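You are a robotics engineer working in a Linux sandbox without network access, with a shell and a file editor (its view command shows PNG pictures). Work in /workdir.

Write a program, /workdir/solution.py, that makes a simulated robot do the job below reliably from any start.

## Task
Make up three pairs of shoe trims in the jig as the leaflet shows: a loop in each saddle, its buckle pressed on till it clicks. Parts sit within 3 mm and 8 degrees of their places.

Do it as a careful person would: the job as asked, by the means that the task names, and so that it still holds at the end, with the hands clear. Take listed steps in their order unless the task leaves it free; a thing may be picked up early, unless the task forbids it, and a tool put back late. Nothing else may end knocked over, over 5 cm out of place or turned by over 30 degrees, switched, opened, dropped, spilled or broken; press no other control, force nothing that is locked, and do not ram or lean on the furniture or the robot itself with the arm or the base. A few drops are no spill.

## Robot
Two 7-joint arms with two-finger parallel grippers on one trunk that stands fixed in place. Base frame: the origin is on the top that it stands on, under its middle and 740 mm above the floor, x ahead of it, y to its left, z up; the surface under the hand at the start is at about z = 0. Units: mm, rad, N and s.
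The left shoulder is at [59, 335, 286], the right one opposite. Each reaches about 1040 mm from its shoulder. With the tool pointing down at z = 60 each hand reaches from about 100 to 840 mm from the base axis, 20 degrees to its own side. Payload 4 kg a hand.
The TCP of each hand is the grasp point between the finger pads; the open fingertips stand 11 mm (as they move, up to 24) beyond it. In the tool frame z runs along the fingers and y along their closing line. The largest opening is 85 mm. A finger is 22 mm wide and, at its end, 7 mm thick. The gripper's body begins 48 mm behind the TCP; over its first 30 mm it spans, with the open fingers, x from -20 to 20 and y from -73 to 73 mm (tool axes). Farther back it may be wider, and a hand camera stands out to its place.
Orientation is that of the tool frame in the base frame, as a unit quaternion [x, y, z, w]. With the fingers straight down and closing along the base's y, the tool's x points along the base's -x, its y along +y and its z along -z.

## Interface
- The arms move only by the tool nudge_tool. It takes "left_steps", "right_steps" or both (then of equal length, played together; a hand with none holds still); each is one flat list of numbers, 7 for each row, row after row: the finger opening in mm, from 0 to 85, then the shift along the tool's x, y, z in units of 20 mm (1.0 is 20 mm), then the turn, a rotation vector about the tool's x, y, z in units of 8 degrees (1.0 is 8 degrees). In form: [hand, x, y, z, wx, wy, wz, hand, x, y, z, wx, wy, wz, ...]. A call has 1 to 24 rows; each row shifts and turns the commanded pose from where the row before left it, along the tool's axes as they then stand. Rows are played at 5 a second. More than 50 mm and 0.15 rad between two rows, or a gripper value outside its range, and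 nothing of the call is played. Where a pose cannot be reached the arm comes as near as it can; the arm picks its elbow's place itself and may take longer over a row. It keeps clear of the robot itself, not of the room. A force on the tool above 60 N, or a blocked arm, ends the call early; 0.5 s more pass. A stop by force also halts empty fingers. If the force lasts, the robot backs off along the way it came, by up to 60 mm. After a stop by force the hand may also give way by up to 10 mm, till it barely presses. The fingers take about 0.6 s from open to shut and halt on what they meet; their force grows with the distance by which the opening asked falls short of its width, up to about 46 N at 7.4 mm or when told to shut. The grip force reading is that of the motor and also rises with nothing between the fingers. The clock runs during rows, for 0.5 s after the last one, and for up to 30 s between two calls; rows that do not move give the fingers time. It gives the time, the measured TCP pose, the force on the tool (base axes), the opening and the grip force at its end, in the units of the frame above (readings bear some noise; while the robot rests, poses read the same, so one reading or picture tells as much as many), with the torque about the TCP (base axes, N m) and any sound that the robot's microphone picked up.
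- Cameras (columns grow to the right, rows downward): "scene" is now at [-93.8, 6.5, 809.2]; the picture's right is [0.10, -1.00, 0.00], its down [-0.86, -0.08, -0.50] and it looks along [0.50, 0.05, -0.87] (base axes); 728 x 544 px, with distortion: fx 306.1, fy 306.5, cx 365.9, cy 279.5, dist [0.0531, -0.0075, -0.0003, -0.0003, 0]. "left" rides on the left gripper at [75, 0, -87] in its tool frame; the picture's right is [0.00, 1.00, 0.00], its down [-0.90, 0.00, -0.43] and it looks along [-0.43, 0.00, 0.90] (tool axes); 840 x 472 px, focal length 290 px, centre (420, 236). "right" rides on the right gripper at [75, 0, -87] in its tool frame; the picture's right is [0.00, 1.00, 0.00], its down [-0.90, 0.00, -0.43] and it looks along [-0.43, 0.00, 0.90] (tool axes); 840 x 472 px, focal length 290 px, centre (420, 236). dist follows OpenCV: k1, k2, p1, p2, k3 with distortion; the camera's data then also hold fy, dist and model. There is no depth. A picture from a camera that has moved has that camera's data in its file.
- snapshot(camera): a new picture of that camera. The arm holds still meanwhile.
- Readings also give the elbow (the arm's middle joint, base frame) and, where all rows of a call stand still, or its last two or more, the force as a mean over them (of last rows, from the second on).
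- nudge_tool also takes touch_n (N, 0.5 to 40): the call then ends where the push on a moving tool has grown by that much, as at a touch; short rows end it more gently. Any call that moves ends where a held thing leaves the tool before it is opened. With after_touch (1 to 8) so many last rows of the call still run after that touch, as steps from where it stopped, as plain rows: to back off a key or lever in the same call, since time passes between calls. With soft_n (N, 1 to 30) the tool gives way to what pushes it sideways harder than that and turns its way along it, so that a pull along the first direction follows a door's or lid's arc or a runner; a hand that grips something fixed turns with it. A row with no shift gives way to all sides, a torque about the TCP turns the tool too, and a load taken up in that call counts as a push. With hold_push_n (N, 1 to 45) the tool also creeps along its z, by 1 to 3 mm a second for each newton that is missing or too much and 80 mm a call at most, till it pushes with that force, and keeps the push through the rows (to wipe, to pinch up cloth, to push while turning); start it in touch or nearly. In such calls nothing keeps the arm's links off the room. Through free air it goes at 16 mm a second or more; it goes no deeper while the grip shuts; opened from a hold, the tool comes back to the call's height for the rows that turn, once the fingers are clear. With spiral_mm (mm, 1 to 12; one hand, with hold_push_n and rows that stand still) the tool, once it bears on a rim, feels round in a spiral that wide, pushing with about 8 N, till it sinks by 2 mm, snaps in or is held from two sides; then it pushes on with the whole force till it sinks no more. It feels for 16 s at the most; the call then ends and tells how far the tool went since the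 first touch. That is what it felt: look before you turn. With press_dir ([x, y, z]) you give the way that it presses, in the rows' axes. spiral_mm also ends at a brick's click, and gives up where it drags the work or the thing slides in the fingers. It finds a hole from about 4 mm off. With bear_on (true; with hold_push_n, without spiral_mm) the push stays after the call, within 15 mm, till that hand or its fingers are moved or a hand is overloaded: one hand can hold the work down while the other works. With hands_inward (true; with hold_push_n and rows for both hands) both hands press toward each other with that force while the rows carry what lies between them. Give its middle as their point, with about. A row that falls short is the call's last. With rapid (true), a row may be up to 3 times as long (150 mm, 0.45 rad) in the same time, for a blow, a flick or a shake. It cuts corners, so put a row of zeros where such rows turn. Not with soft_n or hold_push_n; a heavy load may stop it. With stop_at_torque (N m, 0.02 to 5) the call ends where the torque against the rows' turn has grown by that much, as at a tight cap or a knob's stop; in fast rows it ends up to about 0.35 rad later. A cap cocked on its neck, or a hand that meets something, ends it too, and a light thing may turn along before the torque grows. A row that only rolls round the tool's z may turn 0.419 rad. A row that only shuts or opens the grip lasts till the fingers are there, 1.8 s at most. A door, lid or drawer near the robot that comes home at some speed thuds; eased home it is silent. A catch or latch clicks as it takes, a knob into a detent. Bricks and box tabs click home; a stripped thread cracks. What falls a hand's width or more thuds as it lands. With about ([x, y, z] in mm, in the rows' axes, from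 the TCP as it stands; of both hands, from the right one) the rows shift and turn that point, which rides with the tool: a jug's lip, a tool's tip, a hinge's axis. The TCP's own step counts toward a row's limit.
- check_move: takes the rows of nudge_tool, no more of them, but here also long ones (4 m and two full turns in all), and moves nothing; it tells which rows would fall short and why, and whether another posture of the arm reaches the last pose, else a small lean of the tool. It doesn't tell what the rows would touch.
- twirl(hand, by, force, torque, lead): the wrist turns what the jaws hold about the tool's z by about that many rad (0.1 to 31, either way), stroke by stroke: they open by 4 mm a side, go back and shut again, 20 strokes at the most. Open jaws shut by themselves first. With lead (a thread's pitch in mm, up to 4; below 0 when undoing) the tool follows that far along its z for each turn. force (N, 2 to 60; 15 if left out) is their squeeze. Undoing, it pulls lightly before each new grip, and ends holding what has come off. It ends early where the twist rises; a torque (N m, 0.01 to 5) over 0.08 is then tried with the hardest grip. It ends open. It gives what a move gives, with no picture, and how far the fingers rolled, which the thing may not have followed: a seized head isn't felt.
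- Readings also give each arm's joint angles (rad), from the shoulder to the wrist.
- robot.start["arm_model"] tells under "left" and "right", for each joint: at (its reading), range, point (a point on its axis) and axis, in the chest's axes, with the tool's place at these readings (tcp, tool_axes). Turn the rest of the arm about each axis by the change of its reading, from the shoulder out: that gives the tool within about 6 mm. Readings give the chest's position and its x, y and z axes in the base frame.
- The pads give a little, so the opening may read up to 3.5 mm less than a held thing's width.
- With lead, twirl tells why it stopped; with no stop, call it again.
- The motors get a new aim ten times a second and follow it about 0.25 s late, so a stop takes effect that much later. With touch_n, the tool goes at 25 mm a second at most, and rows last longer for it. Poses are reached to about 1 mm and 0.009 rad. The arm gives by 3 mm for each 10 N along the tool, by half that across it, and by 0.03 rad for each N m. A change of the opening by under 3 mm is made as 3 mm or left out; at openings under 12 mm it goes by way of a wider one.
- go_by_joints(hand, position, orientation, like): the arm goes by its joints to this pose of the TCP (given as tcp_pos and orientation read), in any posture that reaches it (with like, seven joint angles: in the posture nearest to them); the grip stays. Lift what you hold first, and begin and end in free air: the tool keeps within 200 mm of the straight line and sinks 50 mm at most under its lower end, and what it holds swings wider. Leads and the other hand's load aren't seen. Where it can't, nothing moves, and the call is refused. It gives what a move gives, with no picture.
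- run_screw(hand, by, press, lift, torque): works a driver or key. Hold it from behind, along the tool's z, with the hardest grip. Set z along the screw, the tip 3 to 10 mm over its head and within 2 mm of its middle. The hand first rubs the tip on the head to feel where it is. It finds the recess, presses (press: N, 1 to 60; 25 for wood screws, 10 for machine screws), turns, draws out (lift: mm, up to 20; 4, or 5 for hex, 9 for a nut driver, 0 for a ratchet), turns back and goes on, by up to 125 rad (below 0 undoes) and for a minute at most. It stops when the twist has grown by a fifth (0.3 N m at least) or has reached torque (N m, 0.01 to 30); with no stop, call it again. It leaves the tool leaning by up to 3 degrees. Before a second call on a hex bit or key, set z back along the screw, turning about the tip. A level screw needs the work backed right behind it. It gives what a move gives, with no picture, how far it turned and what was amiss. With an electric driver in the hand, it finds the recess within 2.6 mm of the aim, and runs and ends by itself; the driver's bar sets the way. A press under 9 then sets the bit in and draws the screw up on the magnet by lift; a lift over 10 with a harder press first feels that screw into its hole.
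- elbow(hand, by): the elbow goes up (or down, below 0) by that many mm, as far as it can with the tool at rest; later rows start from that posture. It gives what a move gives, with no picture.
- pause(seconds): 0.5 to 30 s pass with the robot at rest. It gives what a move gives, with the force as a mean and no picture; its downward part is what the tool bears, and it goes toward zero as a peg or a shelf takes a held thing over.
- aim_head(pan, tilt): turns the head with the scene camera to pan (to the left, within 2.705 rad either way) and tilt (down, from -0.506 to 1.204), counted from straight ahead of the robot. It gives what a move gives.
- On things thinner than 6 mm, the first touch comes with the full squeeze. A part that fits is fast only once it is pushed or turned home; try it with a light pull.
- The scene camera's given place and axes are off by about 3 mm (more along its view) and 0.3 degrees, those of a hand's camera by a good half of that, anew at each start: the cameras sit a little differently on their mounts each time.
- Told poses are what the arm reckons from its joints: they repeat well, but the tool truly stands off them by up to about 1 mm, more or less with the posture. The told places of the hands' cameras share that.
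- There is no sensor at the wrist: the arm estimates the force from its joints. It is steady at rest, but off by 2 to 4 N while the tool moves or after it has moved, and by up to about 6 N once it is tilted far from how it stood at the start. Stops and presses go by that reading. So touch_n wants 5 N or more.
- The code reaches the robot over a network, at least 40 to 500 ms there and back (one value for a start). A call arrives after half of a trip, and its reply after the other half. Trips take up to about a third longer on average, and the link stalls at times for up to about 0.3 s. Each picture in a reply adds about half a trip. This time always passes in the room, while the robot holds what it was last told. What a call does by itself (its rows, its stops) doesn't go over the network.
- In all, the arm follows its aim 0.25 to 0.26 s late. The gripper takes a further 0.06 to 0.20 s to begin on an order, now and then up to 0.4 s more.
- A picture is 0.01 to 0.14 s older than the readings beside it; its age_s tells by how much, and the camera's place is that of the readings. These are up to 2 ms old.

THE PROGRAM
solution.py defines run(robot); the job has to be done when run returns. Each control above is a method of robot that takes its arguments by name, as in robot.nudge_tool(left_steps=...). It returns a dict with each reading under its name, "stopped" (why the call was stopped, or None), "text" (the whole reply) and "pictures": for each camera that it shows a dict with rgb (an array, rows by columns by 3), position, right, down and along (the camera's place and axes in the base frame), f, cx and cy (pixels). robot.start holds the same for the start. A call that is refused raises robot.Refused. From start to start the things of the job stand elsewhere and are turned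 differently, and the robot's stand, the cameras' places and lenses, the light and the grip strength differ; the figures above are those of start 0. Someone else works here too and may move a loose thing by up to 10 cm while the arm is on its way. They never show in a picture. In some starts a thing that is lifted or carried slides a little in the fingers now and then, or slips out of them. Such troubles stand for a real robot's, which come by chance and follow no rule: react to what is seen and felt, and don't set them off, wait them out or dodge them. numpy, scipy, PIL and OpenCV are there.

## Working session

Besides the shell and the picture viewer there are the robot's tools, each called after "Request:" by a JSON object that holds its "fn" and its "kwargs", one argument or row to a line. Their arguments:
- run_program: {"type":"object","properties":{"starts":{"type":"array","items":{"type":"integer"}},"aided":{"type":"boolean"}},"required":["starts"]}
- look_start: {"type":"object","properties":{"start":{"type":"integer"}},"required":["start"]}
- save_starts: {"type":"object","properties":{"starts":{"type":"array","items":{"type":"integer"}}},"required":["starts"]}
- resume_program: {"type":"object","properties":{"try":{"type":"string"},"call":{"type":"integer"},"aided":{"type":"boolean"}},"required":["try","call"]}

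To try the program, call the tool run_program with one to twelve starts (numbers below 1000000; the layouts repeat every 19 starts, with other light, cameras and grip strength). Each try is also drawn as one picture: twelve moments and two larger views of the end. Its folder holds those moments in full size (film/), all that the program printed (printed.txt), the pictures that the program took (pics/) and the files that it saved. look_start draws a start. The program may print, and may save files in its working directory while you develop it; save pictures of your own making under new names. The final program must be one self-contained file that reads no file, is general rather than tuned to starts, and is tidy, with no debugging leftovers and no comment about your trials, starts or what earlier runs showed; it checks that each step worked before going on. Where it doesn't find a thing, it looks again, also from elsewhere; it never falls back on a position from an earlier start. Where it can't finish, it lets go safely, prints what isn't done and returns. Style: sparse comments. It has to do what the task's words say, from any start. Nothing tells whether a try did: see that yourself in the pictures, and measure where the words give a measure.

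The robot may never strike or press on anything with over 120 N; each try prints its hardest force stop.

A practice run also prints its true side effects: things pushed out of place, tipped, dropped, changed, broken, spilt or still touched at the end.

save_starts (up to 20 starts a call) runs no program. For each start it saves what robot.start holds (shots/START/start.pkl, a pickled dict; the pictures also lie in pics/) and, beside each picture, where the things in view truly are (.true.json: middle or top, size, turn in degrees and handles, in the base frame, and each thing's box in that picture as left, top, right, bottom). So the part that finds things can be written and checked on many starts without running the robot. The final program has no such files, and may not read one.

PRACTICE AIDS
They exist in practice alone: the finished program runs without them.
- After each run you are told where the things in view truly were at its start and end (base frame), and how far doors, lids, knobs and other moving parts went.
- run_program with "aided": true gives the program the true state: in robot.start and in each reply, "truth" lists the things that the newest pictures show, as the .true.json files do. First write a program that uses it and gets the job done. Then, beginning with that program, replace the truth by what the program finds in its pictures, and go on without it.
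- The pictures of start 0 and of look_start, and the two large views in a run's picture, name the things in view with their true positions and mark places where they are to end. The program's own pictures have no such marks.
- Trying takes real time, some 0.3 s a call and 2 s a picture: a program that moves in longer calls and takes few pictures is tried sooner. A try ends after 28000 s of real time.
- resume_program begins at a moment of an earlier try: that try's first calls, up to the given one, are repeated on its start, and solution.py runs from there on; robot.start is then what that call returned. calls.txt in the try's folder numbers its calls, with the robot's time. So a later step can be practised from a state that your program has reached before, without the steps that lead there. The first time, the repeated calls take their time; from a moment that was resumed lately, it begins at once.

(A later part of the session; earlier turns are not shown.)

```bash
cd /workdir && ls; cat ch; ls runs/028* 2>/dev/null || ls */028* | head -30
```

```text
al
an
bak
base.py
ch
collect.py
dev.py
devtail.py
ed.py
ex1.py
ex10.py
ex2.py
ex3.py
ex4.py
ex5.py
ex6.py
ex7.py
ex8.py
ex9.py
exhead.py
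g1.py
g1b.py
g2.py
g2b.py
g2m.py
geo.py
jig0.pkl
lg
mk.sh
pics
runs
shots
solution.py
src
start0
v
vt.py
#!/bin/sh
# condensed story: ch RUN from to maxlines
/workdir/lg $1 ${2:-0} ${3:-99999} 9000 400 | python3 -c "
import sys,re
out=[]
for l in sys.stdin:
    l=l.strip(); n=l.split()[0]
    f=lambda s:re.sub(r'(-?\d+)\.\d*',r'\1',s)
    if ' choose ' in l: out.append('\n'+n+' '+f(l.split('choose ')[1]).replace(' buckle','B').replace(' loop','L'))
    elif 'SURVEY' in l: out.append('S')
    elif 'AUDIT' in l: out.append('A%d'%l.count('('))
    elif ' inspect ' in l:
        p=l.split(); out.append('i:'+(p[3] if p[3]=='False' else p[3]+' t'+f(re.search(r' t(\S+)',l)[1])+' e'+f(l.split('err ')[1].split(']')[0])+']'+l.split()[-1] if 'err' in l else p[3]))
    elif ' pick ' in l and 'FAIL' not in l: out.append('p:'+l.split('pick ')[1].replace(' lean ','/').replace('right','R').replace('left','L'))
    elif 'CHAOS' in l: out.append('CHAOS'+f(l.split('now')[1]).replace('array',''))
    elif 'FAIL' in l: p=l.split(); out.append('F:'+p[2]+p[3])
    elif 'SHOVE' in l: out.append('SHOVE'+(' None' if 'None' in l else ' '+f(l.split('part')[1].split(']')[0])+']'))
    elif ' laid ' in l: out.append('laid'+f(l.split('laid')[1]))
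    elif 'insert' in l: out.append('ins'+l.split()[2][0])
    elif ' sits ' in l: out.append('sits'+l.split()[2][0])
    elif ' press ' in l: out.append('press'+l.split()[2][0])
    elif 'REFUSED' in l: out.append('REF')
    elif 'left the tool' in l and not l.split()[1]=='2': out.append('LEFT')
    elif 'limit at 60' in l: out.append('60N')
    elif 'END' in l or 'Error' in l: out.append('\n'+l)
s=' '.join(out).replace(' p:None','').replace(' p:False','')
s=re.sub(r'( sitsT){3,}',' sitsT*',s)
print(s)
" | cut -c1-${5:-230} | head -${4:-60}
runs/028_start1:
all.txt
c0105_held.png
c0129_held.png
c0150_held.png
c0188_held.png
c0190_held.png
c0212_held.png
c0215_held.png
c0239_held.png
c0260_held.png
c0263_held.png
c0287_held.png
c0309_held.png
c0311_held.png
c0346_held.png
c0365_held.png
c0413_held.png
c0437_held.png
c0480_held.png
c0508_held.png
c0510_held.png
c0532_held.png
c0534_held.png
c0682_held.png
c0708_held.png
c0787_held.png
c0812_held.png
c0870_held.png
c0889_held.png
c0915_held.png
c0949_held.png
c0970_held.png
c0991_held.png
c1012_held.png
c1033_held.png
c1058_held.png
c1079_held.png
c1106_held.png
c1126_held.png
c1128_held.png
c1167_held.png
c1192_held.png
calls.txt
film
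film.png
log.txt
pics
printed.txt
solution.py

runs/028_start13:
all.txt
c0051_held.png
c0073_held.png
c0075_held.png
c0097_held.png
c0100_held.png
c0124_held.png
c0145_held.png
c0147_held.png
c0217_held.png
c0219_held.png
c0241_held.png
c0263_held.png
c0265_held.png
c0287_held.png
c0289_held.png
c0310_held.png
c0312_held.png
c0341_held.png
c0343_held.png
c0440_held.png
c0467_held.png
c0469_held.png
c0604_held.png
c0606_held.png
c0640_held.png
c0661_held.png
c0682_held.png
c0684_held.png
c0909_held.png
c0930_held.png
c0990_held.png
c1011_held.png
c1032_held.png
c1053_held.png
c1074_held.png
c1095_held.png
c1116_held.png
c1137_held.png
c1158_held.png
calls.txt
film
film.png
log.txt
pics
printed.txt
solution.py

runs/028_start16:
all.txt
c0057_held.png
c0059_held.png
c0132_held.png
c0135_held.png
c0158_held.png
c0217_held.png
c0237_held.png
c0259_held.png
c0262_held.png
c0284_held.png
c0307_held.png
c0310_held.png
c0332_held.png
c0383_held.png
c0405_held.png
c0408_held.png
c0432_held.png
c0435_held.png
c0465_held.png
c0485_held.png
c0487_held.png
c0773_held.png
c0775_held.png
c0811_held.png
c0813_held.png
c0848_held.png
c0850_held.png
calls.txt
film
film.png
log.txt
pics
printed.txt
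solution.py

runs/028_start2:
all.txt
c0053_held.png
c0055_held.png
c0077_held.png
c0079_held.png
c0101_held.png
c0103_held.png
c0179_held.png
c0200_held.png
c0222_held.png
c0246_held.png
c0248_held.png
c0381_held.png
c0384_held.png
c0440_held.png
c0442_held.png
c0492_held.png
c0581_held.png
c0583_held.png
c0617_held.png
c0641_held.png
c0667_held.png
c0693_held.png
c0727_held.png
c0753_held.png
c0779_held.png
c0805_held.png
c0831_held.png
c0857_held.png
c0883_held.png
c0902_held.png
c0904_held.png
c1206_held.png
c1232_held.png
c1258_held.png
calls.txt
film
film.png
log.txt
pics
printed.txt
solution.py

runs/028_start6:
all.txt
c0161_held.png
c0163_held.png
c0187_held.png
c0208_held.png
c0228_held.png
c0230_held.png
c0254_held.png
c0256_held.png
c0279_held.png
c0281_held.png
c0359_held.png
c0361_held.png
c0397_held.png
c0399_held.png
c0433_held.png
c0435_held.png
c0462_held.png
c0464_held.png
c0555_held.png
c0557_held.png
c0644_held.png
c0669_held.png
c0714_held.png
c0792_held.png
c0922_held.png
c0941_held.png
c0943_held.png
c0977_held.png
c1052_held.png
c1077_held.png
c1103_held.png
c1129_held.png
c1155_held.png
c1181_held.png
calls.txt
film
film.png
log.txt
pics
printed.txt
solution.py

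runs/028_start8:
all.txt
c0099_held.png
c0102_held.png
c0124_held.png
c0143_held.png
c0146_held.png
c0231_held.png
c0233_held.png
c0257_held.png
c0259_held.png
c0281_held.png
c0284_held.png
c0369_held.png
c0371_held.png
c0404_held.png
c0423_held.png
c0449_held.png
c0473_held.png
c0494_held.png
c0520_held.png
c0546_held.png
c0572_held.png
c0593_held.png
c0653_held.png
c0732_held.png
c0734_held.png
c0949_held.png
c0970_held.png
c0991_held.png
c1012_held.png
c1033_held.png
c1060_held.png
c1150_held.png
c1197_held.png
c1223_held.png
c1249_held.png
c1299_held.png
c1325_held.png
c1327_held.png
c1352_held.png
c1354_held.png
calls.txt
film
film.png
log.txt
pics
printed.txt
solution.py

runs/028_start9:
all.txt
c0053_held.png
c0055_held.png
c0079_held.png
c0081_held.png
c0105_held.png
c0107_held.png
c0134_held.png
c0136_held.png
c0160_held.png
c0230_held.png
c0232_held.png
c0268_held.png
c0287_held.png
c0290_held.png
c0494_held.png
c0496_held.png
c0629_held.png
c0654_held.png
c0679_held.png
c0715_held.png
c0752_held.png
c0810_held.png
c0887_held.png
c0889_held.png
c0930_held.png
c1018_held.png
c1021_held.png
c1042_held.png
c1044_held.png
c1077_held.png
c1079_held.png
c1119_held.png
c1141_held.png
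c1143_held.png
c1184_held.png
c1197_held.png
c1245_held.png
c1293_held.png
c1323_held.png
calls.txt
film
film.png
log.txt
pics
printed.txt
solution.py
```

```bash
cd /workdir && for s in 9 16 2; do echo "=== $s"; ./ch 028_start$s 0 99999 60 210; done
```

```text
=== 9
S 
#39 tanL [284 381 12] y34 t8 i:0.80 t7 e[1 0 0]6 p:L w29/7 insT sitsT 
#64 blackL [370 119 12] y117 t11 i:0.88 t12 e[1 0 1]12 p:L w29/25 insT sitsT 
#90 redL [375 357 15] y54 t17 i:0.93 t17 e[0 0 1 ]18 p:L w29/2 insT sitsT 
#116 tanL [130 255 6] y101 t2 i:0.81 t0 e[-0 0 1 ]0 p:R w29/11 insT sitsT 
#145 blackL [264 174 6] y13 t0 i:0.76 t1 e[0 -0 0]0 p:L w66/1 laid [400 60 6] y-60 t0 
#166 blackL [400 60 6] y-60 t0 i:0.75 t3 e[0 -0 0]0 p:L w29/3 CHAOS (([-50, -0, 38 ]), -180, 3) S sitsT* A8 
#217 blackL [211 48 37] y-179 t4 i:0.80 t3 e[0 -0 -0]3 p:L w29/3 insT sitsT 
#241 redL [399 261 11] y-171 t12 i:0.79 t12 e[0 0 0]13 F:pick1351 
#254 redL [399 262 12] y-171 t12 i:0.92 t13 e[0 -0 -0]13 p:L w29/11 laid [480 260 6] y-120 t0 
#274 redL [480 260 6] y-120 t0 i:0.86 t0 e[0 0 -0]0 p:L w29/0 insT sitsT* A6 
#305 blackB [192 -108 22] y168 t0 i:0.70 t0 e[1 -0 -0]0 p:L w29/0 CHAOS (([51, 63, 41 ]), 0, 16) S sitsT* A6 
#361 blackB [314 114 40] y-0 t15 i:0.65 t15 e[0 -0 -0]16 p:L w29/16 CHAOS (([52, 65, 41 ]), 7, 16) S sitsT* A6 
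#419 blackB [314 114 40] y8 t16 i:0.55 t15 e[0 -0 -0]16 p:L w29/16 CHAOS (([52, 65, 41 ]), 8, 16) S sitsT* A6 
#477 blackB [314 114 40] y-171 t16 i:0.54 t16 e[0 -0 0]16 p:L w29/17 insT sitsT pressT 
#515 silverB [180 -167 22] y169 t0 i:0.54 t0 e[0 -0 -0]0 p:L w29/0 CHAOS (([-57 , -122, 5 ]), 159, 180) S sitsT* A5 
#569 silverB [205 -72 3] y157 t180 i:0.52 t180 e[-1 0 -1]180 F:shove1319 SHOVE  [183 -74 3] 
#589 silverB [183 -74 3] y158 t180 i:0.54 t180 e[-1 0 -1]180 F:shove1319 SHOVE  [170 -66 3] 
#608 silverB [170 -66 3] y152 t180 i:0.53 t180 e[-0 -0 -1]180 p:R w55/18 laid [300 -140 3] y150 t180 
#635 silverB [300 -140 3] y150 t180 i:0.53 t180 e[-0 0 -1]180 p:R w55/0 laid [300 -140 3] y150 t180 
#660 silverB [300 -140 3] y150 t180 i:0.44 t180 e[0 -0 -1]180 p:R w29/60 F:lay_aside1372 F:lay_aside1372 F:lay_aside1372 F:lay_aside1372 F:lay_aside1372 F:put_back1385 laid [302 -139 3] y149 t180 
#684 silverB [302 -139 3] y149 t180 i:0.48 t180 e[2 -1 -1]180 i:0.55 t180 e[0 0 -1]180 p:R w29/60 F:lay_aside1372 F:lay_aside1372 F:lay_aside1372 F:lay_aside1372 F:lay_aside1372 F:put_back1385 laid [302 -138 3]
#720 silverB [302 -138 3] y148 t180 i:0.45 i:0.56 p:R w55/0 laid [400 -140 3] y150 t180 
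#758 silverB [400 -140 3] y150 t180 i:0.57 t180 e[-1 0 -1]180 F:shove1319 SHOVE  [389 -150 3] 
#778 silverB [389 -150 3] y150 t180 i:0.48 F:pick1344 
#789 silverB [395 -145 3] y135 t180 i:0.54 p:R w29/0 laid [400 -140 3] y150 t180 
#816 silverB [400 -140 3] y150 t180 i:0.52 F:pick1344 
#827 goldB [91 -150 22] y170 t0 i:0.66 p:L w29/0 CHAOS {} S 
#872 goldB [167 -227 22] y172 t0 i:0.70 p:L w29/0 insT sitsT pressT 
#909 blackB [81 -211 22] y166 t0 i:0.66 F:pick1344 
#915 blackB [79 -210 22] y166 t0 i:0.66 p:R w29/48 laid [300 -180 4] y180 t0 
#937 blackB [300 -180 4] y180 t0 i:0.64 p:R w29/0 CHAOS {} S sitsT* A4 
#992 blackB [257 9 31] y82 t30 i:0.51 SHOVE None 
#1001 blackB [257 8 30] y83 t30 i:0.51 p:R w29/37 laid [300 -140 4] y0 t0 
#1027 blackB [300 -140 4] y0 t0 i:0.67 p:R w29/0 insT sitsT pressT 
#1063 silverB [103 -92 22] y168 t0 i:0.59 p:L w29/0 insT sitsT pressT 
#1100 goldB [176 -128 17] y-176 t21 i:0.60 p:L w29/21 laid [400 -60 4] y180 t0 
#1126 goldB [400 -60 4] y180 t0 i:0.62 p:L w29/0 60N insT sitsT pressF 
#1167 goldB [219 -13 40] y-0 t0 i:0.52 p:L w29/13 REF REF REF F:deliver1430 REF REF REF F:deliver1430 REF REF insT sitsT pressT sitsT* A1 
#1224 silverB [399 -139 3] y150 t180 i:0.50 p:R w29/60 F:lay_aside1372 F:lay_aside1372 F:lay_aside1372 F:lay_aside1372 F:lay_aside1372 F:put_back1385 laid [399 -137 3] y150 t180 
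#1250 silverB [399 -137 3] y150 t180 i:0.56 t180 e[0 -0 -1]180 F:shove1319 SHOVE  [405 -153 3 ] 
#1273 silverB [405 -153 3 ] y150 t180 i:0.49 t180 e[-0 0 -1]180 p:L w29/60 REF laid [400 -60 4] y90 t0 
#1302 silverB [400 -60 4] y90 t0 i:0.27 t0 e[0 -0 -0]0 p:L w29/0 
END calls 1328 time 2601 real 2452 cpu 282 rss 309
=== 16
S 
#42 tanL [356 360 6] y139 t1 i:0.84 t1 e[-0 -0 0]0 p:L w29/7 insT sitsT 
#68 blackL [366 231 9] y86 t13 i:0.72 t10 e[0 -0 0]12 p:L w29/17 CHAOS (([121, 175, 6 ]), 87, 0) S 
#111 blackL [127 250 6] y70 t1 i:0.82 t0 e[-0 0 0]0 F:pick1344 
#117 blackL [126 251 6] y70 t0 i:0.84 t1 e[-0 0 0]0 p:R w29/24 insT sitsT 
#144 redL [195 269 15] y113 t6 i:0.96 t7 e[-0 0 -0 ]7 p:R w66/6 F:lay_aside1372 F:lay_aside1372 F:lay_aside1372 F:lay_aside1372 F:lay_aside1372 F:put_back1385 laid [195 268 16 ] y113 t7 
#163 redL [195 268 16 ] y113 t7 i:0.91 t6 e[-0 -0 -0]7 LEFT p:R w66/6 S 
#203 redL [195 267 15] y106 t6 i:0.94 t5 e[0 0 0]6 p:L w29/35 laid [420 340 6] y60 t0 
#224 redL [278 333 15] y102 t7 i:0.88 t5 e[0 -0 0]6 p:L w66/14 laid [480 300 6] y-30 t0 
#244 redL [480 300 6] y-30 t0 i:0.95 t0 e[0 -0 0]0 p:L w29/1 insT sitsT 
#271 tanL [142 393 7] y165 t2 i:0.81 t1 e[0 -0 0]0 p:L w29/38 laid [480 300 6] y-90 t0 
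#291 tanL [480 300 6] y-90 t0 i:0.81 t0 e[1 -0 0]0 p:L w29/1 insT sitsT 
#319 blackL [383 223 6 ] y87 t0 i:0.74 t0 e[0 -1 -0 ]0 p:L w29/18 LEFT F:deliver1430 S sitsT* A8 
#369 blackL [361 186 6] y63 t1 i:0.73 t1 e[0 -0 0]0 p:L w29/18 laid [480 420 6] y180 t0 
#390 blackL [480 420 6] y180 t0 i:0.74 t1 e[0 -0 0]0 p:L w29/2 insT sitsT 
#417 redL [418 334 6] y60 t1 i:0.98 t0 e[0 -0 0 ]0 p:L w29/1 insT sitsT* A6 
#450 blackB [93 -240 22] y10 t0 i:0.59 t0 e[-0 0 -0]0 p:R w29/36 laid [280 -140 4] y30 t0 
#472 blackB [154 -103 22] y12 t0 i:0.59 t0 e[-0 0 -0]0 p:R w29/0 insT sitsT pressT 
#506 silverB [66 -123 22] y12 t0 i:0.54 t0 e[0 -0 -0]0 p:L w29/0 CHAOS (([33, 0, 41 ]), 5, 16) S sitsT* A5 
#565 silverB [296 49 42] y-172 t12 i:0.35 t15 e[0 0 0]16 p:L w29/15 CHAOS (([35, 0, 41 ]), 0, 16) S sitsT* A5 
#625 silverB [297 50 41] y178 t16 i:0.55 t13 e[-0 0 0]16 p:R w29/14 CHAOS (([35, 0, 41 ]), -12, 16) S sitsT* A5 
#683 silverB [296 51 42] y168 t17 i:0.52 t19 e[-0 1 0]16 F:pick1356 
#703 silverB [295 52 41] y168 t19 i:0.51 t16 e[-0 0 -0]16 p:R w29/17 CHAOS (([54, 37, 21 ]), -24, 149) S sitsT* A5 
#760 silverB [168 -163 18] y14 t0 i:0.51 t0 e[0 -0 -0]0 p:L w29/0 insT sitsT pressT 
#796 goldB [81 -182 22] y14 t0 i:0.61 t0 e[0 0 -0]0 p:L w29/0 insT sitsT pressT 
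#832 blackB [280 -145 4] y31 t0 i:0.69 t0 e[-1 0 -0]0 p:R w29/0 insT sitsT 60N pressT 
#871 silverB [421 132 32] y97 t83 i:False 
#878 silverB [314 86 26] y155 t148 i:0.24 t146 e[-0 -1 5]149 SHOVE None 
#886 silverB [314 87 26] y156 t146 i:False 
#890 silverB [165 69 19] y89 t117 i:False S sitsT* A2 
#931 silverB [420 121 31] y108 t72 i:False 
#942 silverB [314 86 27] y155 t151 i:False S sitsT* A2 S sitsT* A2 
#1026 silverB [422 108 27] y103 t75 i:False S sitsT* A2 
#1068 silverB [188 473 23 ] y102 t30 i:False S sitsT* A2 S sitsT* A2 S sitsT* A2 
#1185 silverB [418 86 33] y93 t71 i:False S sitsT* A2 S sitsT* A2 
#1270 silverB None S 
END calls 1303 time 2603 real 2601 cpu 462 rss 309
=== 2
S 
#38 tanL [170 152 6] y93 t2 i:0.84 t0 e[0 -0 0]0 p:L w29/12 insT sitsT 
#64 blackL [237 129 25 ] y88 t2 i:0.89 t1 e[-0 -0 0]0 p:L w29/2 insT sitsT 
#88 redL [367 151 24] y161 t0 i:0.89 t0 e[-0 -0 0]0 p:L w29/1 insT sitsT 
#112 tanL [236 312 6] y63 t1 i:0.97 t1 e[0 -0 0 ]0 p:L w29/24 CHAOS (([-23, 120, 10 ]), -9, 164) S sitsT* A9 
#165 tanL [287 70 9] y170 t163 i:0.67 t163 e[0 1 -0]164 p:R w66/16 laid [140 60 6] y-60 t180 
#186 tanL [140 60 6] y-60 t180 i:0.74 t177 e[-0 3 -0 ]179 p:R w29/57 F:lay_aside1372 F:lay_aside1372 F:lay_aside1372 F:lay_aside1372 F:lay_aside1372 F:put_back1385 laid [140 65 6 ] y-61 t177 
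#205 tanL [140 65 6 ] y-61 t177 i:0.80 t178 e[-0 -0 -0]179 p:L w29/55 REF laid [140 60 6] y90 t0 
#230 tanL [140 60 6] y90 t0 i:0.94 t0 e[0 0 0]0 p:L w29/1 insT sitsT 
#258 blackL [436 46 6] y116 t0 i:0.78 t0 e[0 -0 0 ]0 p:L w29/0 CHAOS (([88, 45, 24 ]), -35, 37) S sitsT* A8 
#310 blackL [400 -5 25] y145 t36 i:0.77 t37 e[-0 0 1]37 p:R w29/25 CHAOS (([91, 47 , 24 ]), -29, 34) S sitsF sitsT* A9 
#367 blackL [401 -2 24] y150 t34 i:0.75 t34 e[-0 1 1 ]34 p:R w29/29 insT sitsT S sitsT* A8 
#426 redL [308 287 8] y94 t3 i:0.94 t0 e[0 -0 -0]0 p:L w29/0 insT sitsT* A7 
#466 tanL [354 13 32] y-180 t1 sitsT* A6 
#479 blackB [253 -377 22] y28 t0 i:0.51 t0 e[-1 2 -1]0 p:R w29/12 laid [400 -220 4] y60 t0 
#498 blackB [400 -220 4] y60 t0 i:0.46 t0 e[0 0 -0]0 p:R w29/0 CHAOS (([51, 31, 18 ]), -3, 169) S sitsT* A6 
#550 blackB [362 -17 18] y-3 t165 i:0.38 t180 e[0 -0 -2]169 SHOVE None 
#559 blackB [363 -17 15] y-3 t180 i:0.42 t180 e[-0 -0 -2]169 SHOVE None 
#567 blackB [268 -224 19] y29 t0 i:0.67 t0 e[0 -1 -0]0 p:L w29/0 insT sitsT pressT 
#603 silverB [191 -274 22] y31 t0 i:0.51 t0 e[-0 2 -0]0 p:R w29/24 laid [400 -220 4] y30 t0 
#624 silverB [302 -277 20] y-149 t0 i:0.35 t0 e[-0 0 -0]0 p:R w29/6 laid [440 -300 4] y30 t0 
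#647 silverB [400 -220 4] y30 t0 i:0.28 t0 e[-0 0 -0]0 p:R w29/0 laid [400 -220 4] y-150 t0 
#673 silverB [440 -300 4] y30 t0 i:0.25 t0 e[-0 1 -0]0 p:R w29/0 laid [440 -300 4] y30 t0 
#699 silverB [236 368 17] y96 t18 i:False 
#706 silverB [400 -220 4] y-150 t0 i:0.20 t0 e[0 0 -0]0 p:R w29/0 laid [400 -220 4] y30 t0 
#733 silverB [440 -300 4] y30 t0 i:0.26 t0 e[-0 0 -0]0 p:R w29/0 laid [440 -300 4] y30 t0 
#759 silverB [440 -300 4] y30 t0 i:0.25 t0 e[-0 0 -0]0 p:R w29/0 laid [440 -300 4] y30 t0 
#785 silverB [440 -300 4] y30 t0 i:0.25 t0 e[-0 0 -0]0 p:R w29/0 laid [440 -300 4] y30 t0 
#811 silverB [440 -300 4] y30 t0 i:0.26 t0 e[0 0 -0]0 p:R w29/0 laid [440 -300 4] y30 t0 
#837 silverB [440 -300 4] y30 t0 i:0.25 t0 e[-0 0 -0]0 p:R w29/0 laid [440 -300 4] y30 t0 
#863 silverB [440 -300 4] y30 t0 i:0.25 t0 e[-0 0 -0]0 p:R w29/0 laid [440 -300 4] y30 t0 
#889 goldB [330 -330 22] y-146 t0 i:0.53 t0 e[-0 0 -0]0 p:R w29/0 insT sitsT pressT 
#925 blackB [362 -17 15] y-2 t180 i:0.41 t180 e[0 -0 -2]169 SHOVE None 
#935 blackB [363 -17 15] y-3 t180 i:0.44 t180 e[-0 -0 -2]169 SHOVE None 
#943 blackB [362 -17 15] y-2 t180 i:0.44 t180 e[-0 -1 -2]169 SHOVE None 
#951 blackB [336 -50 38] y-2 t159 i:False 
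#963 blackB [362 -18 15] y-2 t180 i:0.33 t180 e[-1 -0 -2]169 SHOVE None 
#971 blackB [375 -40 27] y96 t0 i:False S 
#1006 blackB [410 506 32] y92 t16 i:False S 
#1039 blackB [261 -38 20] y8 t30 i:False 
#1047 blackB [391 -118 29] y98 t103 i:False S 
#1076 blackB [428 428 33 ] y88 t0 i:False S 
#1107 blackB [418 478 23] y96 t24 i:False 
#1117 blackB [368 -48 41] y-1 t151 i:False 
#1125 silverB [440 -297 4] y-150 t0 i:0.21 t0 e[0 1 -0]0 p:R w29/0 CHAOS {} S sitsT* A4 
#1187 silverB [398 -216 12] y-144 t152 i:0.21 p:R w29/0 laid [400 -220 4] y30 t0 
#1212 silverB [400 -220 4] y30 t0 i:0.28 p:R w29/0 laid [400 -220 4] y30 t0 
#1238 silverB [400 -220 4] y30 t0 i:0.24 p:R w29/0 laid [400 -220 4] y30 t0 
#1264 silverB [400 -220 4] y30 t0 i:0.30 F:pick1356 
#1284 silverB [399 -220 4] y29 t0 i:False 
#1289 silverB [267 -20 18] y20 t180 
END calls 1296 time 2603 real 2411 cpu 335 rss 308
```

```bash
cd /workdir && for s in 8 13 6; do echo "=== $s"; ./ch 028_start$s 0 99999 70 190; done
```

```text
=== 8
S 
#39 tanL [468 400 13] y97 t27 i:0.80 t28 e[0 -0 0]30 F:pick1356 
#54 tanL [469 399 12] y97 t28 i:False S 
#85 tanL [562 380 7] y93 t3 i:0.90 t1 e[0 -0 0]0 p:L w29/1 insT sitsT 
#111 blackL [413 170 18] y112 t17 i:0.77 t11 e[0 -0 0]11 p:L w66/11 laid [140 60 6] y60 t0 
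#130 blackL [391 260 16] y59 t18 i:0.91 t17 e[0 -0 0]17 p:L w29/23 insT sitsT 
#156 redL [483 299 10 ] y73 t5 i:0.92 t6 e[-0 0 0]6 p:L w29/6 CHAOS (([42, -63, 32 ]), 0, 0) S sitsT sitsT A10 
#209 redL [356 37 32] y-179 t0 sitsT 
#214 tanL [164 306 8] y103 t4 i:0.85 t2 e[0 1 0]0 p:R w29/19 insT sitsT 
#242 blackL [141 63 5] y59 t0 i:0.78 t1 e[0 -0 0]0 p:L w29/2 insT sitsT 
#268 redL [215 450 7] y137 t3 i:0.88 t1 e[-0 -0 0]0 p:L w29/23 insT sitsT* A6 
#299 blackB [315 -80 22] y23 t0 i:0.62 t0 e[1 0 -0]0 p:L w29/0 CHAOS {} S sitsT* A6 
#355 blackB [285 -227 22] y21 t0 i:0.61 p:R w29/0 insT sitsT 60N pressT 
#391 silverB [341 -135 22] y25 t0 i:0.52 p:R w29/0 laid [160 -60 4] y90 t0 
#410 silverB [232 -120 22] y24 t0 i:0.52 p:R w29/0 laid [140 60 4] y60 t0 
#429 silverB [160 -60 4] y90 t0 i:0.27 p:R w29/0 laid [160 -60 4] y90 t0 
#455 silverB [140 60 4] y60 t0 i:0.32 p:R w29/0 laid [140 60 4] y60 t0 
#479 silverB [140 60 4] y60 t0 i:0.46 p:R w29/0 laid [140 60 4] y60 t0 
#500 silverB [140 60 4] y60 t0 i:0.39 p:R w29/0 laid [140 60 4] y60 t0 
#526 silverB [140 60 4] y60 t0 i:0.36 p:R w29/0 laid [140 60 4] y60 t0 
#552 silverB [140 60 4] y60 t0 i:0.33 p:R w29/0 laid [140 60 4] y60 t0 
#578 silverB [140 60 4] y60 t0 i:0.47 p:R w29/0 laid [140 60 4] y60 t0 
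#599 silverB [140 60 4] y60 t0 i:False S 
#634 silverB [160 -60 4] y90 t0 i:0.22 p:L w29/0 laid [160 -60 4] y90 t0 
#659 silverB [-1 44 34] y174 t102 i:False 
#664 goldB [259 -173 22] y29 t0 i:0.62 p:R w29/0 CHAOS {} S sitsT* A5 
#716 goldB [366 -189 22] y-151 t0 i:0.50 p:R w29/0 laid [420 -60 4] y0 t0 
#740 goldB [342 -24 4] y6 t0 i:0.60 F:shove1319 SHOVE  [356 -18 5] 
#755 goldB [356 -18 5] y5 t0 i:0.67 F:shove1319 SHOVE  [338 -20 4] 
#768 goldB [420 -60 4] y0 t0 i:0.57 p:R w29/0 CHAOS {} S sitsT* A5 
#821 goldB [365 35 40] y170 t14 i:0.43 p:L w29/16 CHAOS {} S sitsT* A5 
#878 goldB [341 37 41] y178 t0 i:0.59 p:L w29/7 CHAOS {} S sitsT* A5 
#931 goldB [384 33 34] y164 t21 i:0.48 p:R w29/4 laid [420 -60 4] y150 t0 
#955 goldB [420 -60 4] y150 t0 i:0.56 p:R w29/0 laid [420 -60 4] y150 t0 
#976 goldB [420 -60 4] y150 t0 i:0.56 p:R w29/0 laid [420 -60 4] y150 t0 
#997 goldB [420 -60 4] y150 t0 i:0.54 p:R w29/0 laid [420 -60 4] y150 t0 
#1018 goldB [420 -60 4] y150 t0 i:0.53 p:R w29/0 laid [420 -60 4] y150 t0 
#1039 blackB [432 71 3] y66 t180 i:0.59 p:R w55/0 laid [420 -260 3] y90 t180 
#1067 blackB [420 -260 3] y90 t180 i:0.55 t180 e[0 0 -1]180 F:pick1344 
#1077 blackB [420 -260 3] y89 t180 i:0.55 t180 e[0 0 -1]180 F:pick1344 
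#1088 blackB [420 -260 3] y89 t180 i:0.51 t180 e[0 0 -1]180 F:pick1344 
#1099 blackB [420 -260 3] y89 t180 i:0.45 t180 e[-0 -0 -1]180 F:shove1319 SHOVE  [414 -277 3] 
#1120 blackB [414 -277 3] y90 t180 i:0.49 t180 e[1 -0 -1]180 i:0.43 t180 e[1 1 -1]180 p:R w29/60 F:lay_aside1372 F:lay_aside1372 F:lay_aside1372 F:lay_aside1372 F:lay_aside1372 F:put_back138
#1155 blackB [418 -272 3] y96 t180 i:0.43 t180 e[0 -0 -1]180 F:shove1319 SHOVE  [423 -288 4] 
#1176 blackB [423 -288 4] y97 t180 i:0.56 t180 e[0 0 -1]180 p:R w29/60 F:lay_aside1372 F:lay_aside1372 F:lay_aside1372 F:lay_aside1372 F:lay_aside1372 F:put_back1385 laid [422 -284 3] y93 t1
#1202 blackB [422 -284 3] y93 t180 i:0.59 t180 e[0 0 -1]180 p:R w55/0 laid [380 -300 3] y120 t180 
#1229 blackB [380 -300 3] y120 t180 i:0.53 t180 e[0 1 -1]180 p:R w55/0 laid [380 -300 3] y120 t180 
#1255 blackB [380 -300 3] y120 t180 i:0.57 t180 e[0 0 -1]180 F:pick1344 
#1266 blackB [379 -298 3] y119 t180 i:0.48 t180 e[0 -0 -1]180 i:0.45 t180 e[0 1 -1]180 p:R w29/60 F:lay_aside1372 F:lay_aside1372 F:lay_aside1372 F:lay_aside1372 F:lay_aside1372 F:put_back13
#1304 silverB [161 -58 4] y94 t0 i:0.22 t0 e[1 -0 -0]0 p:L w29/0 insT sitsT 
#1337 goldB [420 -60 4] y150 t0 i:0.57 t0 e[0 0 -0]0 p:L w29/0 insT sitsT pressT sitsT* A3 
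#1380 silverB [140 60 4] y56 t0 
END calls 1387 time 2603 real 2495 cpu 330 rss 309
=== 13
S 
#38 tanL [414 -312 12] y73 t11 i:0.86 t11 e[0 -1 -0 ]12 p:R w66/10 laid [420 -460 6] y30 t0 
#57 tanL [394 -121 7 ] y108 t2 i:0.92 t0 e[1 -0 0]0 p:R w29/1 insT sitsT 
#84 blackL [318 -190 14] y-0 t34 i:0.86 t34 e[1 -1 0]35 p:R w29/35 insT sitsT 
#109 redL [257 -137 16] y83 t6 i:0.89 t5 e[0 -0 -0]6 p:R w66/4 laid [420 -140 6] y120 t0 
#130 redL [143 -112 6] y55 t0 i:0.95 t0 e[1 -0 -0]0 p:R w29/6 insT sitsT 
#156 tanL [420 -460 6] y30 t0 i:0.89 t1 e[1 -0 0]0 p:R w29/7 CHAOS (([115, -163, 6 ]), -149, 0) S 
#201 tanL [428 -464 6 ] y-149 t0 i:0.89 t0 e[0 -0 0 ]0 p:R w29/6 insT sitsT 
#228 blackL [134 -400 10] y5 t3 i:0.90 t0 e[0 -1 0]0 p:R w29/36 laid [420 -460 6] y0 t0 
#248 blackL [420 -460 6] y0 t0 i:0.91 t0 e[1 -0 -0 ]0 p:R w29/6 insT sitsT 
#274 redL [419 -136 7] y119 t1 i:0.89 t0 e[1 -1 -0]0 p:R w29/6 laid [420 -140 6] y60 t0 
#295 redL [420 -140 6] y60 t0 i:0.96 t0 e[0 -1 -0]0 p:R w29/6 insT sitsT* A6 
#327 blackB [162 -569 22] y158 t0 i:0.62 t0 e[0 -0 -0]0 p:R w29/0 insT sitsT pressT 
#364 silverB [265 -543 22] y161 t0 i:0.51 t0 e[0 -0 -0]0 p:R w29/0 CHAOS {} S sitsT* A5 
#418 silverB [355 -330 15] y173 t180 i:0.36 SHOVE None 
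#427 silverB [203 -455 22] y160 t0 i:0.53 p:R w29/12 laid [420 -500 4] y150 t0 
#447 silverB [420 -500 4] y150 t0 i:0.34 p:R w29/0 60N insT sitsT pressT 
#489 goldB [246 -599 22] y162 t0 i:0.69 p:R w29/0 CHAOS {} S 
#534 goldB [182 -512 22] y162 t0 i:0.65 p:R w29/6 CHAOS {} S sitsT* A4 
#591 goldB [356 -364 38] y177 t0 i:0.59 p:R w29/0 insT sitsT pressT 
#626 blackB [284 -487 17] y159 t0 i:0.67 p:R w29/6 laid [420 -500 4] y180 t0 
#646 blackB [420 -500 4] y180 t0 i:0.67 p:R w29/6 laid [420 -500 4] y180 t0 
#667 blackB [420 -500 4] y180 t0 i:0.68 p:R w29/6 insT sitsT pressT 
#703 silverB [355 -330 15] y-6 t180 i:0.37 SHOVE None 
#713 silverB [356 -331 15] y-6 t180 i:0.38 SHOVE None 
#721 silverB [354 -331 15] y173 t180 i:0.36 SHOVE None 
#730 silverB [355 -330 15] y-6 t180 i:0.37 SHOVE None 
#740 silverB [224 -366 22] y98 t127 i:False 
#745 silverB [355 -330 15] y174 t180 i:0.38 SHOVE None S 
#779 silverB [234 191 23 ] y141 t29 i:False 
#783 silverB [354 -330 15] y175 t180 i:0.38 SHOVE None REF S S 
#846 silverB [365 -308 31 ] y0 t0 i:False S 
#875 silverB [236 194 14] y154 t146 i:False 
#880 silverB [378 -348 24] y128 t110 i:False 
#890 silverB [327 -359 19] y86 t0 i:False 
#896 goldB [247 -598 22] y163 t0 i:0.67 p:R w29/0 laid [380 -580 4] y180 t0 
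#915 goldB [380 -580 4] y180 t0 i:0.63 p:R w29/0 F:lay_aside1372 F:lay_aside1372 F:lay_aside1372 F:lay_aside1372 F:lay_aside1372 F:put_back1385 laid [379 -580 4] y0 t0 
#960 goldB [379 -580 4] y0 t0 i:0.64 F:shove1319 SHOVE  [377 -564 4] 
#975 goldB [377 -564 4] y-3 t0 i:0.63 p:R w29/0 laid [380 -580 4] y180 t0 
#996 goldB [380 -580 4] y180 t0 i:0.67 p:R w29/0 laid [380 -580 4] y0 t0 
#1017 goldB [380 -580 4] y0 t0 i:0.67 p:R w29/0 laid [380 -580 4] y0 t0 
#1038 goldB [380 -580 4] y0 t0 i:0.66 p:R w29/0 laid [380 -580 4] y0 t0 
#1059 goldB [380 -580 4] y0 t0 i:0.65 p:R w29/0 laid [380 -580 4] y180 t0 
#1080 goldB [380 -580 4] y180 t0 i:0.65 p:R w29/0 laid [380 -580 4] y180 t0 
#1101 goldB [380 -580 4] y180 t0 i:0.66 p:R w29/0 laid [380 -580 4] y0 t0 
#1122 goldB [380 -580 4] y0 t0 i:0.63 p:R w29/0 laid [380 -580 4] y0 t0 
#1143 goldB [380 -580 4] y0 t0 i:0.64 p:R w29/0 laid [380 -580 4] y0 t0 sitsT* A2 S 
END calls 1205 time 2601 real 2441 cpu 331 rss 312
=== 6
S 
#38 tanL [394 306 5] y-140 t2 i:0.78 t2 e[-0 -1 0]0 p:L w29/3 CHAOS (([81, 310, 6 ]), -133, 0) S 
#83 tanL [310 313 16] y85 t17 i:0.42 t18 e[-0 -0 1]17 p:L w29/19 REF REF CHAOS (([43, 63, 32 ]), 0, 0) S A12 
#144 tanL [353 64 33] y179 t3 sitsT 
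#148 blackL [197 -13 12] y119 t11 i:0.75 t11 e[-0 0 0]12 p:L w29/5 insT sitsT 
#174 redL [267 148 15] y48 t18 i:0.86 t17 e[-0 -1 0]18 p:L w29/2 laid [140 60 6] y30 t0 
#193 redL [427 38 6] y94 t1 i:0.88 t0 e[-0 -1 0]0 p:L w66/1 laid [420 180 6] y90 t0 
#214 redL [420 180 6] y90 t0 i:0.84 t1 e[-0 -1 0]0 p:L w29/1 insT sitsT 
#241 tanL [393 309 8] y47 t11 i:0.78 t1 e[-0 -1 0]0 p:L w29/1 insT sitsT 
#265 blackL [423 -88 14] y34 t12 i:0.70 t7 e[-1 -2 2 ]12 p:L w29/8 insT sitsT 
#290 redL [140 60 6] y30 t0 i:0.90 t0 e[-0 -1 -0 ]0 F:pick1356 
#304 redL [141 59 6 ] y29 t0 i:False S sitsT* A7 
#345 redL [63 117 6] y36 t1 i:0.96 t0 e[0 0 -0]0 p:R w29/1 insT sitsT* A6 
#383 blackB [220 -300 22] y161 t0 i:0.53 t0 e[-1 -1 -0]0 p:L w29/0 insT sitsT pressT 
#419 silverB [321 -271 22] y163 t0 i:0.54 t0 e[1 0 -0]0 p:R w29/0 laid [140 -60 4] y180 t0 
#441 silverB [140 -60 4] y180 t0 i:0.32 t0 e[-0 0 -0]0 p:R w29/0 insT sitsT pressT 
#484 goldB [305 -326 22] y165 t0 i:0.53 t0 e[0 1 -0]0 p:R w29/0 CHAOS (([53 , -65, 41 ]), -5, 16) S sitsT* A4 
#538 goldB [364 -64 40] y171 t15 i:0.40 t19 e[-0 -0 0]16 p:L w29/20 laid [140 -20 4] y150 t0 
#563 goldB [235 -248 19] y166 t0 i:0.50 t0 e[-1 -1 -0]0 p:L w29/0 CHAOS {} S sitsT* A4 
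#623 goldB [344 -158 3] y52 t180 i:0.46 p:R w29/0 laid [440 -180 3] y90 t180 
#650 goldB [440 -180 3] y90 t180 i:0.44 t180 e[0 1 -1]180 p:R w29/60 F:lay_aside1372 F:lay_aside1372 F:lay_aside1372 F:lay_aside1372 F:lay_aside1372 F:put_back1385 laid [441 -180 3] y88 t180
#674 goldB [441 -180 3] y88 t180 i:0.43 t180 e[0 1 -1]180 F:shove1319 SHOVE  [457 -180 3] 
#694 goldB [457 -180 3] y87 t180 i:0.43 p:R w29/60 F:lay_aside1372 F:lay_aside1372 F:lay_aside1372 F:lay_aside1372 F:lay_aside1372 F:put_back1385 laid [454 -180 3] y86 t180 
#719 goldB [454 -180 3] y86 t180 i:0.41 t180 e[1 1 -1]180 F:shove1319 SHOVE  [469 -178 4] 
#739 goldB [469 -178 4] y84 t180 i:0.50 t180 e[1 0 -1]180 F:shove1319 SHOVE  [466 -195 3] 
#760 goldB [466 -195 3] y92 t180 i:0.45 t180 e[0 0 -1]180 F:pick1344 
#771 goldB [465 -190 3] y91 t180 i:0.43 t180 e[1 0 -1]180 p:R w55/0 laid [440 -260 3] y-60 t180 
#798 goldB [440 -260 3] y-60 t180 i:0.51 t180 e[0 0 -1]180 F:pick1344 
#809 blackB [338 -213 22] y161 t0 i:0.55 t0 e[0 1 -0]0 p:R w29/0 CHAOS (([-56, 62, 41 ]), -8, 16) S sitsT* A4 
#860 blackB [257 66 40] y169 t17 i:0.54 t16 e[0 0 -0]16 F:pick1356 
#878 blackB [258 65 40] y171 t16 i:0.55 t16 e[0 0 0]16 i:0.45 t16 e[-1 0 -0]16 60N F:pick1356 
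#904 blackB [257 64 40] y-179 t16 i:0.55 t19 e[0 1 0]19 p:R w55/21 laid [140 60 4] y180 t0 
#928 blackB [140 60 4] y180 t0 i:0.59 t0 e[1 0 -0]0 p:R w29/0 LEFT insT sitsT pressT 
#963 silverB [254 -191 18] y163 t0 i:0.56 t0 e[0 0 -0]0 p:R w29/6 laid [140 60 4] y180 t0 
#983 silverB [140 60 4] y180 t0 i:0.26 t0 e[0 0 -0]0 LEFT p:R w29/0 S 
#1028 silverB [337 -0 32] y175 t14 i:False 
#1033 silverB [160 32 3] y120 t180 i:0.51 t180 e[1 0 -1]180 p:R w55/0 laid [140 60 3] y-60 t180 
#1058 silverB [140 60 3] y-60 t180 i:0.54 p:R w55/0 laid [140 60 3] y-60 t180 
#1083 silverB [140 60 3] y-60 t180 i:0.49 t180 e[0 0 -1]180 p:R w55/0 laid [140 60 3] y-60 t180 
#1109 silverB [140 60 3] y-60 t180 i:0.50 t180 e[0 1 -1]180 p:R w55/0 laid [140 60 3] y-60 t180 
#1135 silverB [140 60 3] y-60 t180 i:0.54 t180 e[0 0 -1]180 p:R w55/0 laid [140 60 3] y-60 t180 
#1161 silverB [140 60 3] y-60 t180 i:0.51 p:R w55/0 laid [140 60 3] y-60 t180 
#1187 silverB [140 60 3] y-60 t180 
END calls 1191 time 2601 real 2323 cpu 277 rss 308
```

```bash
cd /workdir && ./lg 028_start2 600 760 60 200 | grep -v lower; python -c "
from PIL import Image
fs=['0581','0617','0641','0667','0693','0727']
im=Image.new('RGB',(960,640))
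for i,f in enumerate(fs): im.paste(Image.open(f'runs/028_start2/c{f}_held.png'),(i%3*320,i//3*320))
im.save('v/a.png')"
```

```text
 #601  30 stopped: None heard: snap
 #603 press True
#603 t1229 choose silver buckle [191.6 -274.9 22.6] y31.1 t0.0
 #608 inspect right 0.51 [190.5 -272.9 22.7] y30.2 t0.0 err [-0.5 2.1 -0.3] -0.8 tilt 0
 #616 pick right w29 lean 24
 #617 held w28.8  [0.1 0.1 18.7] pitch -24.0 roll 0.0 | was  [0.1 0.1 18.7] pitch -24.0 roll 0.0 err [-0.7 0.8 0.1] 0.2 tilt 0
 #624 laid [400. -220. 4.6] y30.0 t0.0
 #624 deliver False
#624 t1272 choose silver buckle [302.4 -277.1 20.7] y-149.0 t0.0
 #632 inspect right 0.35 [298.9 -279.2 22.6] y31.7 t0.0 err [-0.1 0.8 -0.4] -0.3 tilt 0
 #640 pick right w29 lean 6
 #641 held w28.8  [0.4 -0.1 20.9] pitch -6.1 roll 0.1 | was  [-0. 0.3 21. ] pitch -6.1 roll 0.1 err [0.1 1.2 0.4] -0.6 tilt 0
 #647 laid [440. -300. 4.6] y30.0 t0.0
 #647 deliver False
#647 t1314 choose silver buckle [400. -220. 4.6] y30.0 t0.0
 #657 inspect right 0.28 [396.5 -221.2 4.6] y-151.5 t0.0 err [-0.5 0.8 -0.4] -1.5 tilt 0
 #666 pick right w29 lean 0
 #667 held w28.8  [-0.3 0.2 21.6] pitch -0.1 roll -0.1 | was  [-0.3 0.2 21.6] pitch -0.1 roll -0.1 err [-0.5 0.4 0.6] 0.5 tilt 0
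 #673 laid [400. -220. 4.6] y-150.0 t0.0
 #673 deliver False
#673 t1359 choose silver buckle [440. -300. 4.6] y30.0 t0.0
 #683 inspect right 0.25 [439.5 -300. 4.6] y28.9 t0.0 err [-0.5 1. -0.4] -1.1 tilt 0
 #692 pick right w29 lean 0
 #693 held w28.8  [-1.1 0.4 21.3] pitch 0.0 roll 0.0 | was  [-0.2 0.1 21.3] pitch 0.0 roll 0.0 err [-0.2 -0.6 0.4] 0.1 tilt 0
 #699 laid [440. -300. 4.6] y30.0 t0.0
 #699 deliver False
#699 t1403 choose silver buckle [236.4 368.6 17.8] y96.0 t18.7
 #706 inspect left False
 #706 pick None
#706 t1416 choose silver buckle [400. -220. 4.6] y-150.0 t0.0
 #717 inspect right 0.20 [400.1 -219.4 4.7] y28.1 t0.0 err [0.1 0.6 -0.3] -1.9 tilt 0
 #726 pick right w29 lean 0
 #727 held w28.8  [-0.2 0.4 21.3] pitch 0.1 roll 0.0 | was  [-0.2 0.4 21.3] pitch 0.1 roll 0.0 err [-0.2 -0.3 0.6] 0.1 tilt 2
 #733 laid [400. -220. 4.6] y30.0 t0.0
 #733 deliver False
#733 t1475 choose silver buckle [440. -300. 4.6] y30.0 t0.0
 #743 inspect right 0.26 [440.2 -298.5 4.6] y28.3 t0.0 err [-0.8 0.5 -0.4] -1.7 tilt 0
 #752 pick right w29 lean 0
 #753 held w28.4  [-0.3 0.3 21.2] pitch -0.1 roll -0.0 | was  [-0.3 0.3 21.2] pitch -0.1 roll -0.0 err [-0.3 0.4 -0.9] 0.3 tilt 1
 #759 laid [440. -300. 4.6] y30.0 t0.0
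 #759 deliver False
#759 t1519 choose silver buckle [440. -300. 4.6] y30.0 t0.0
```

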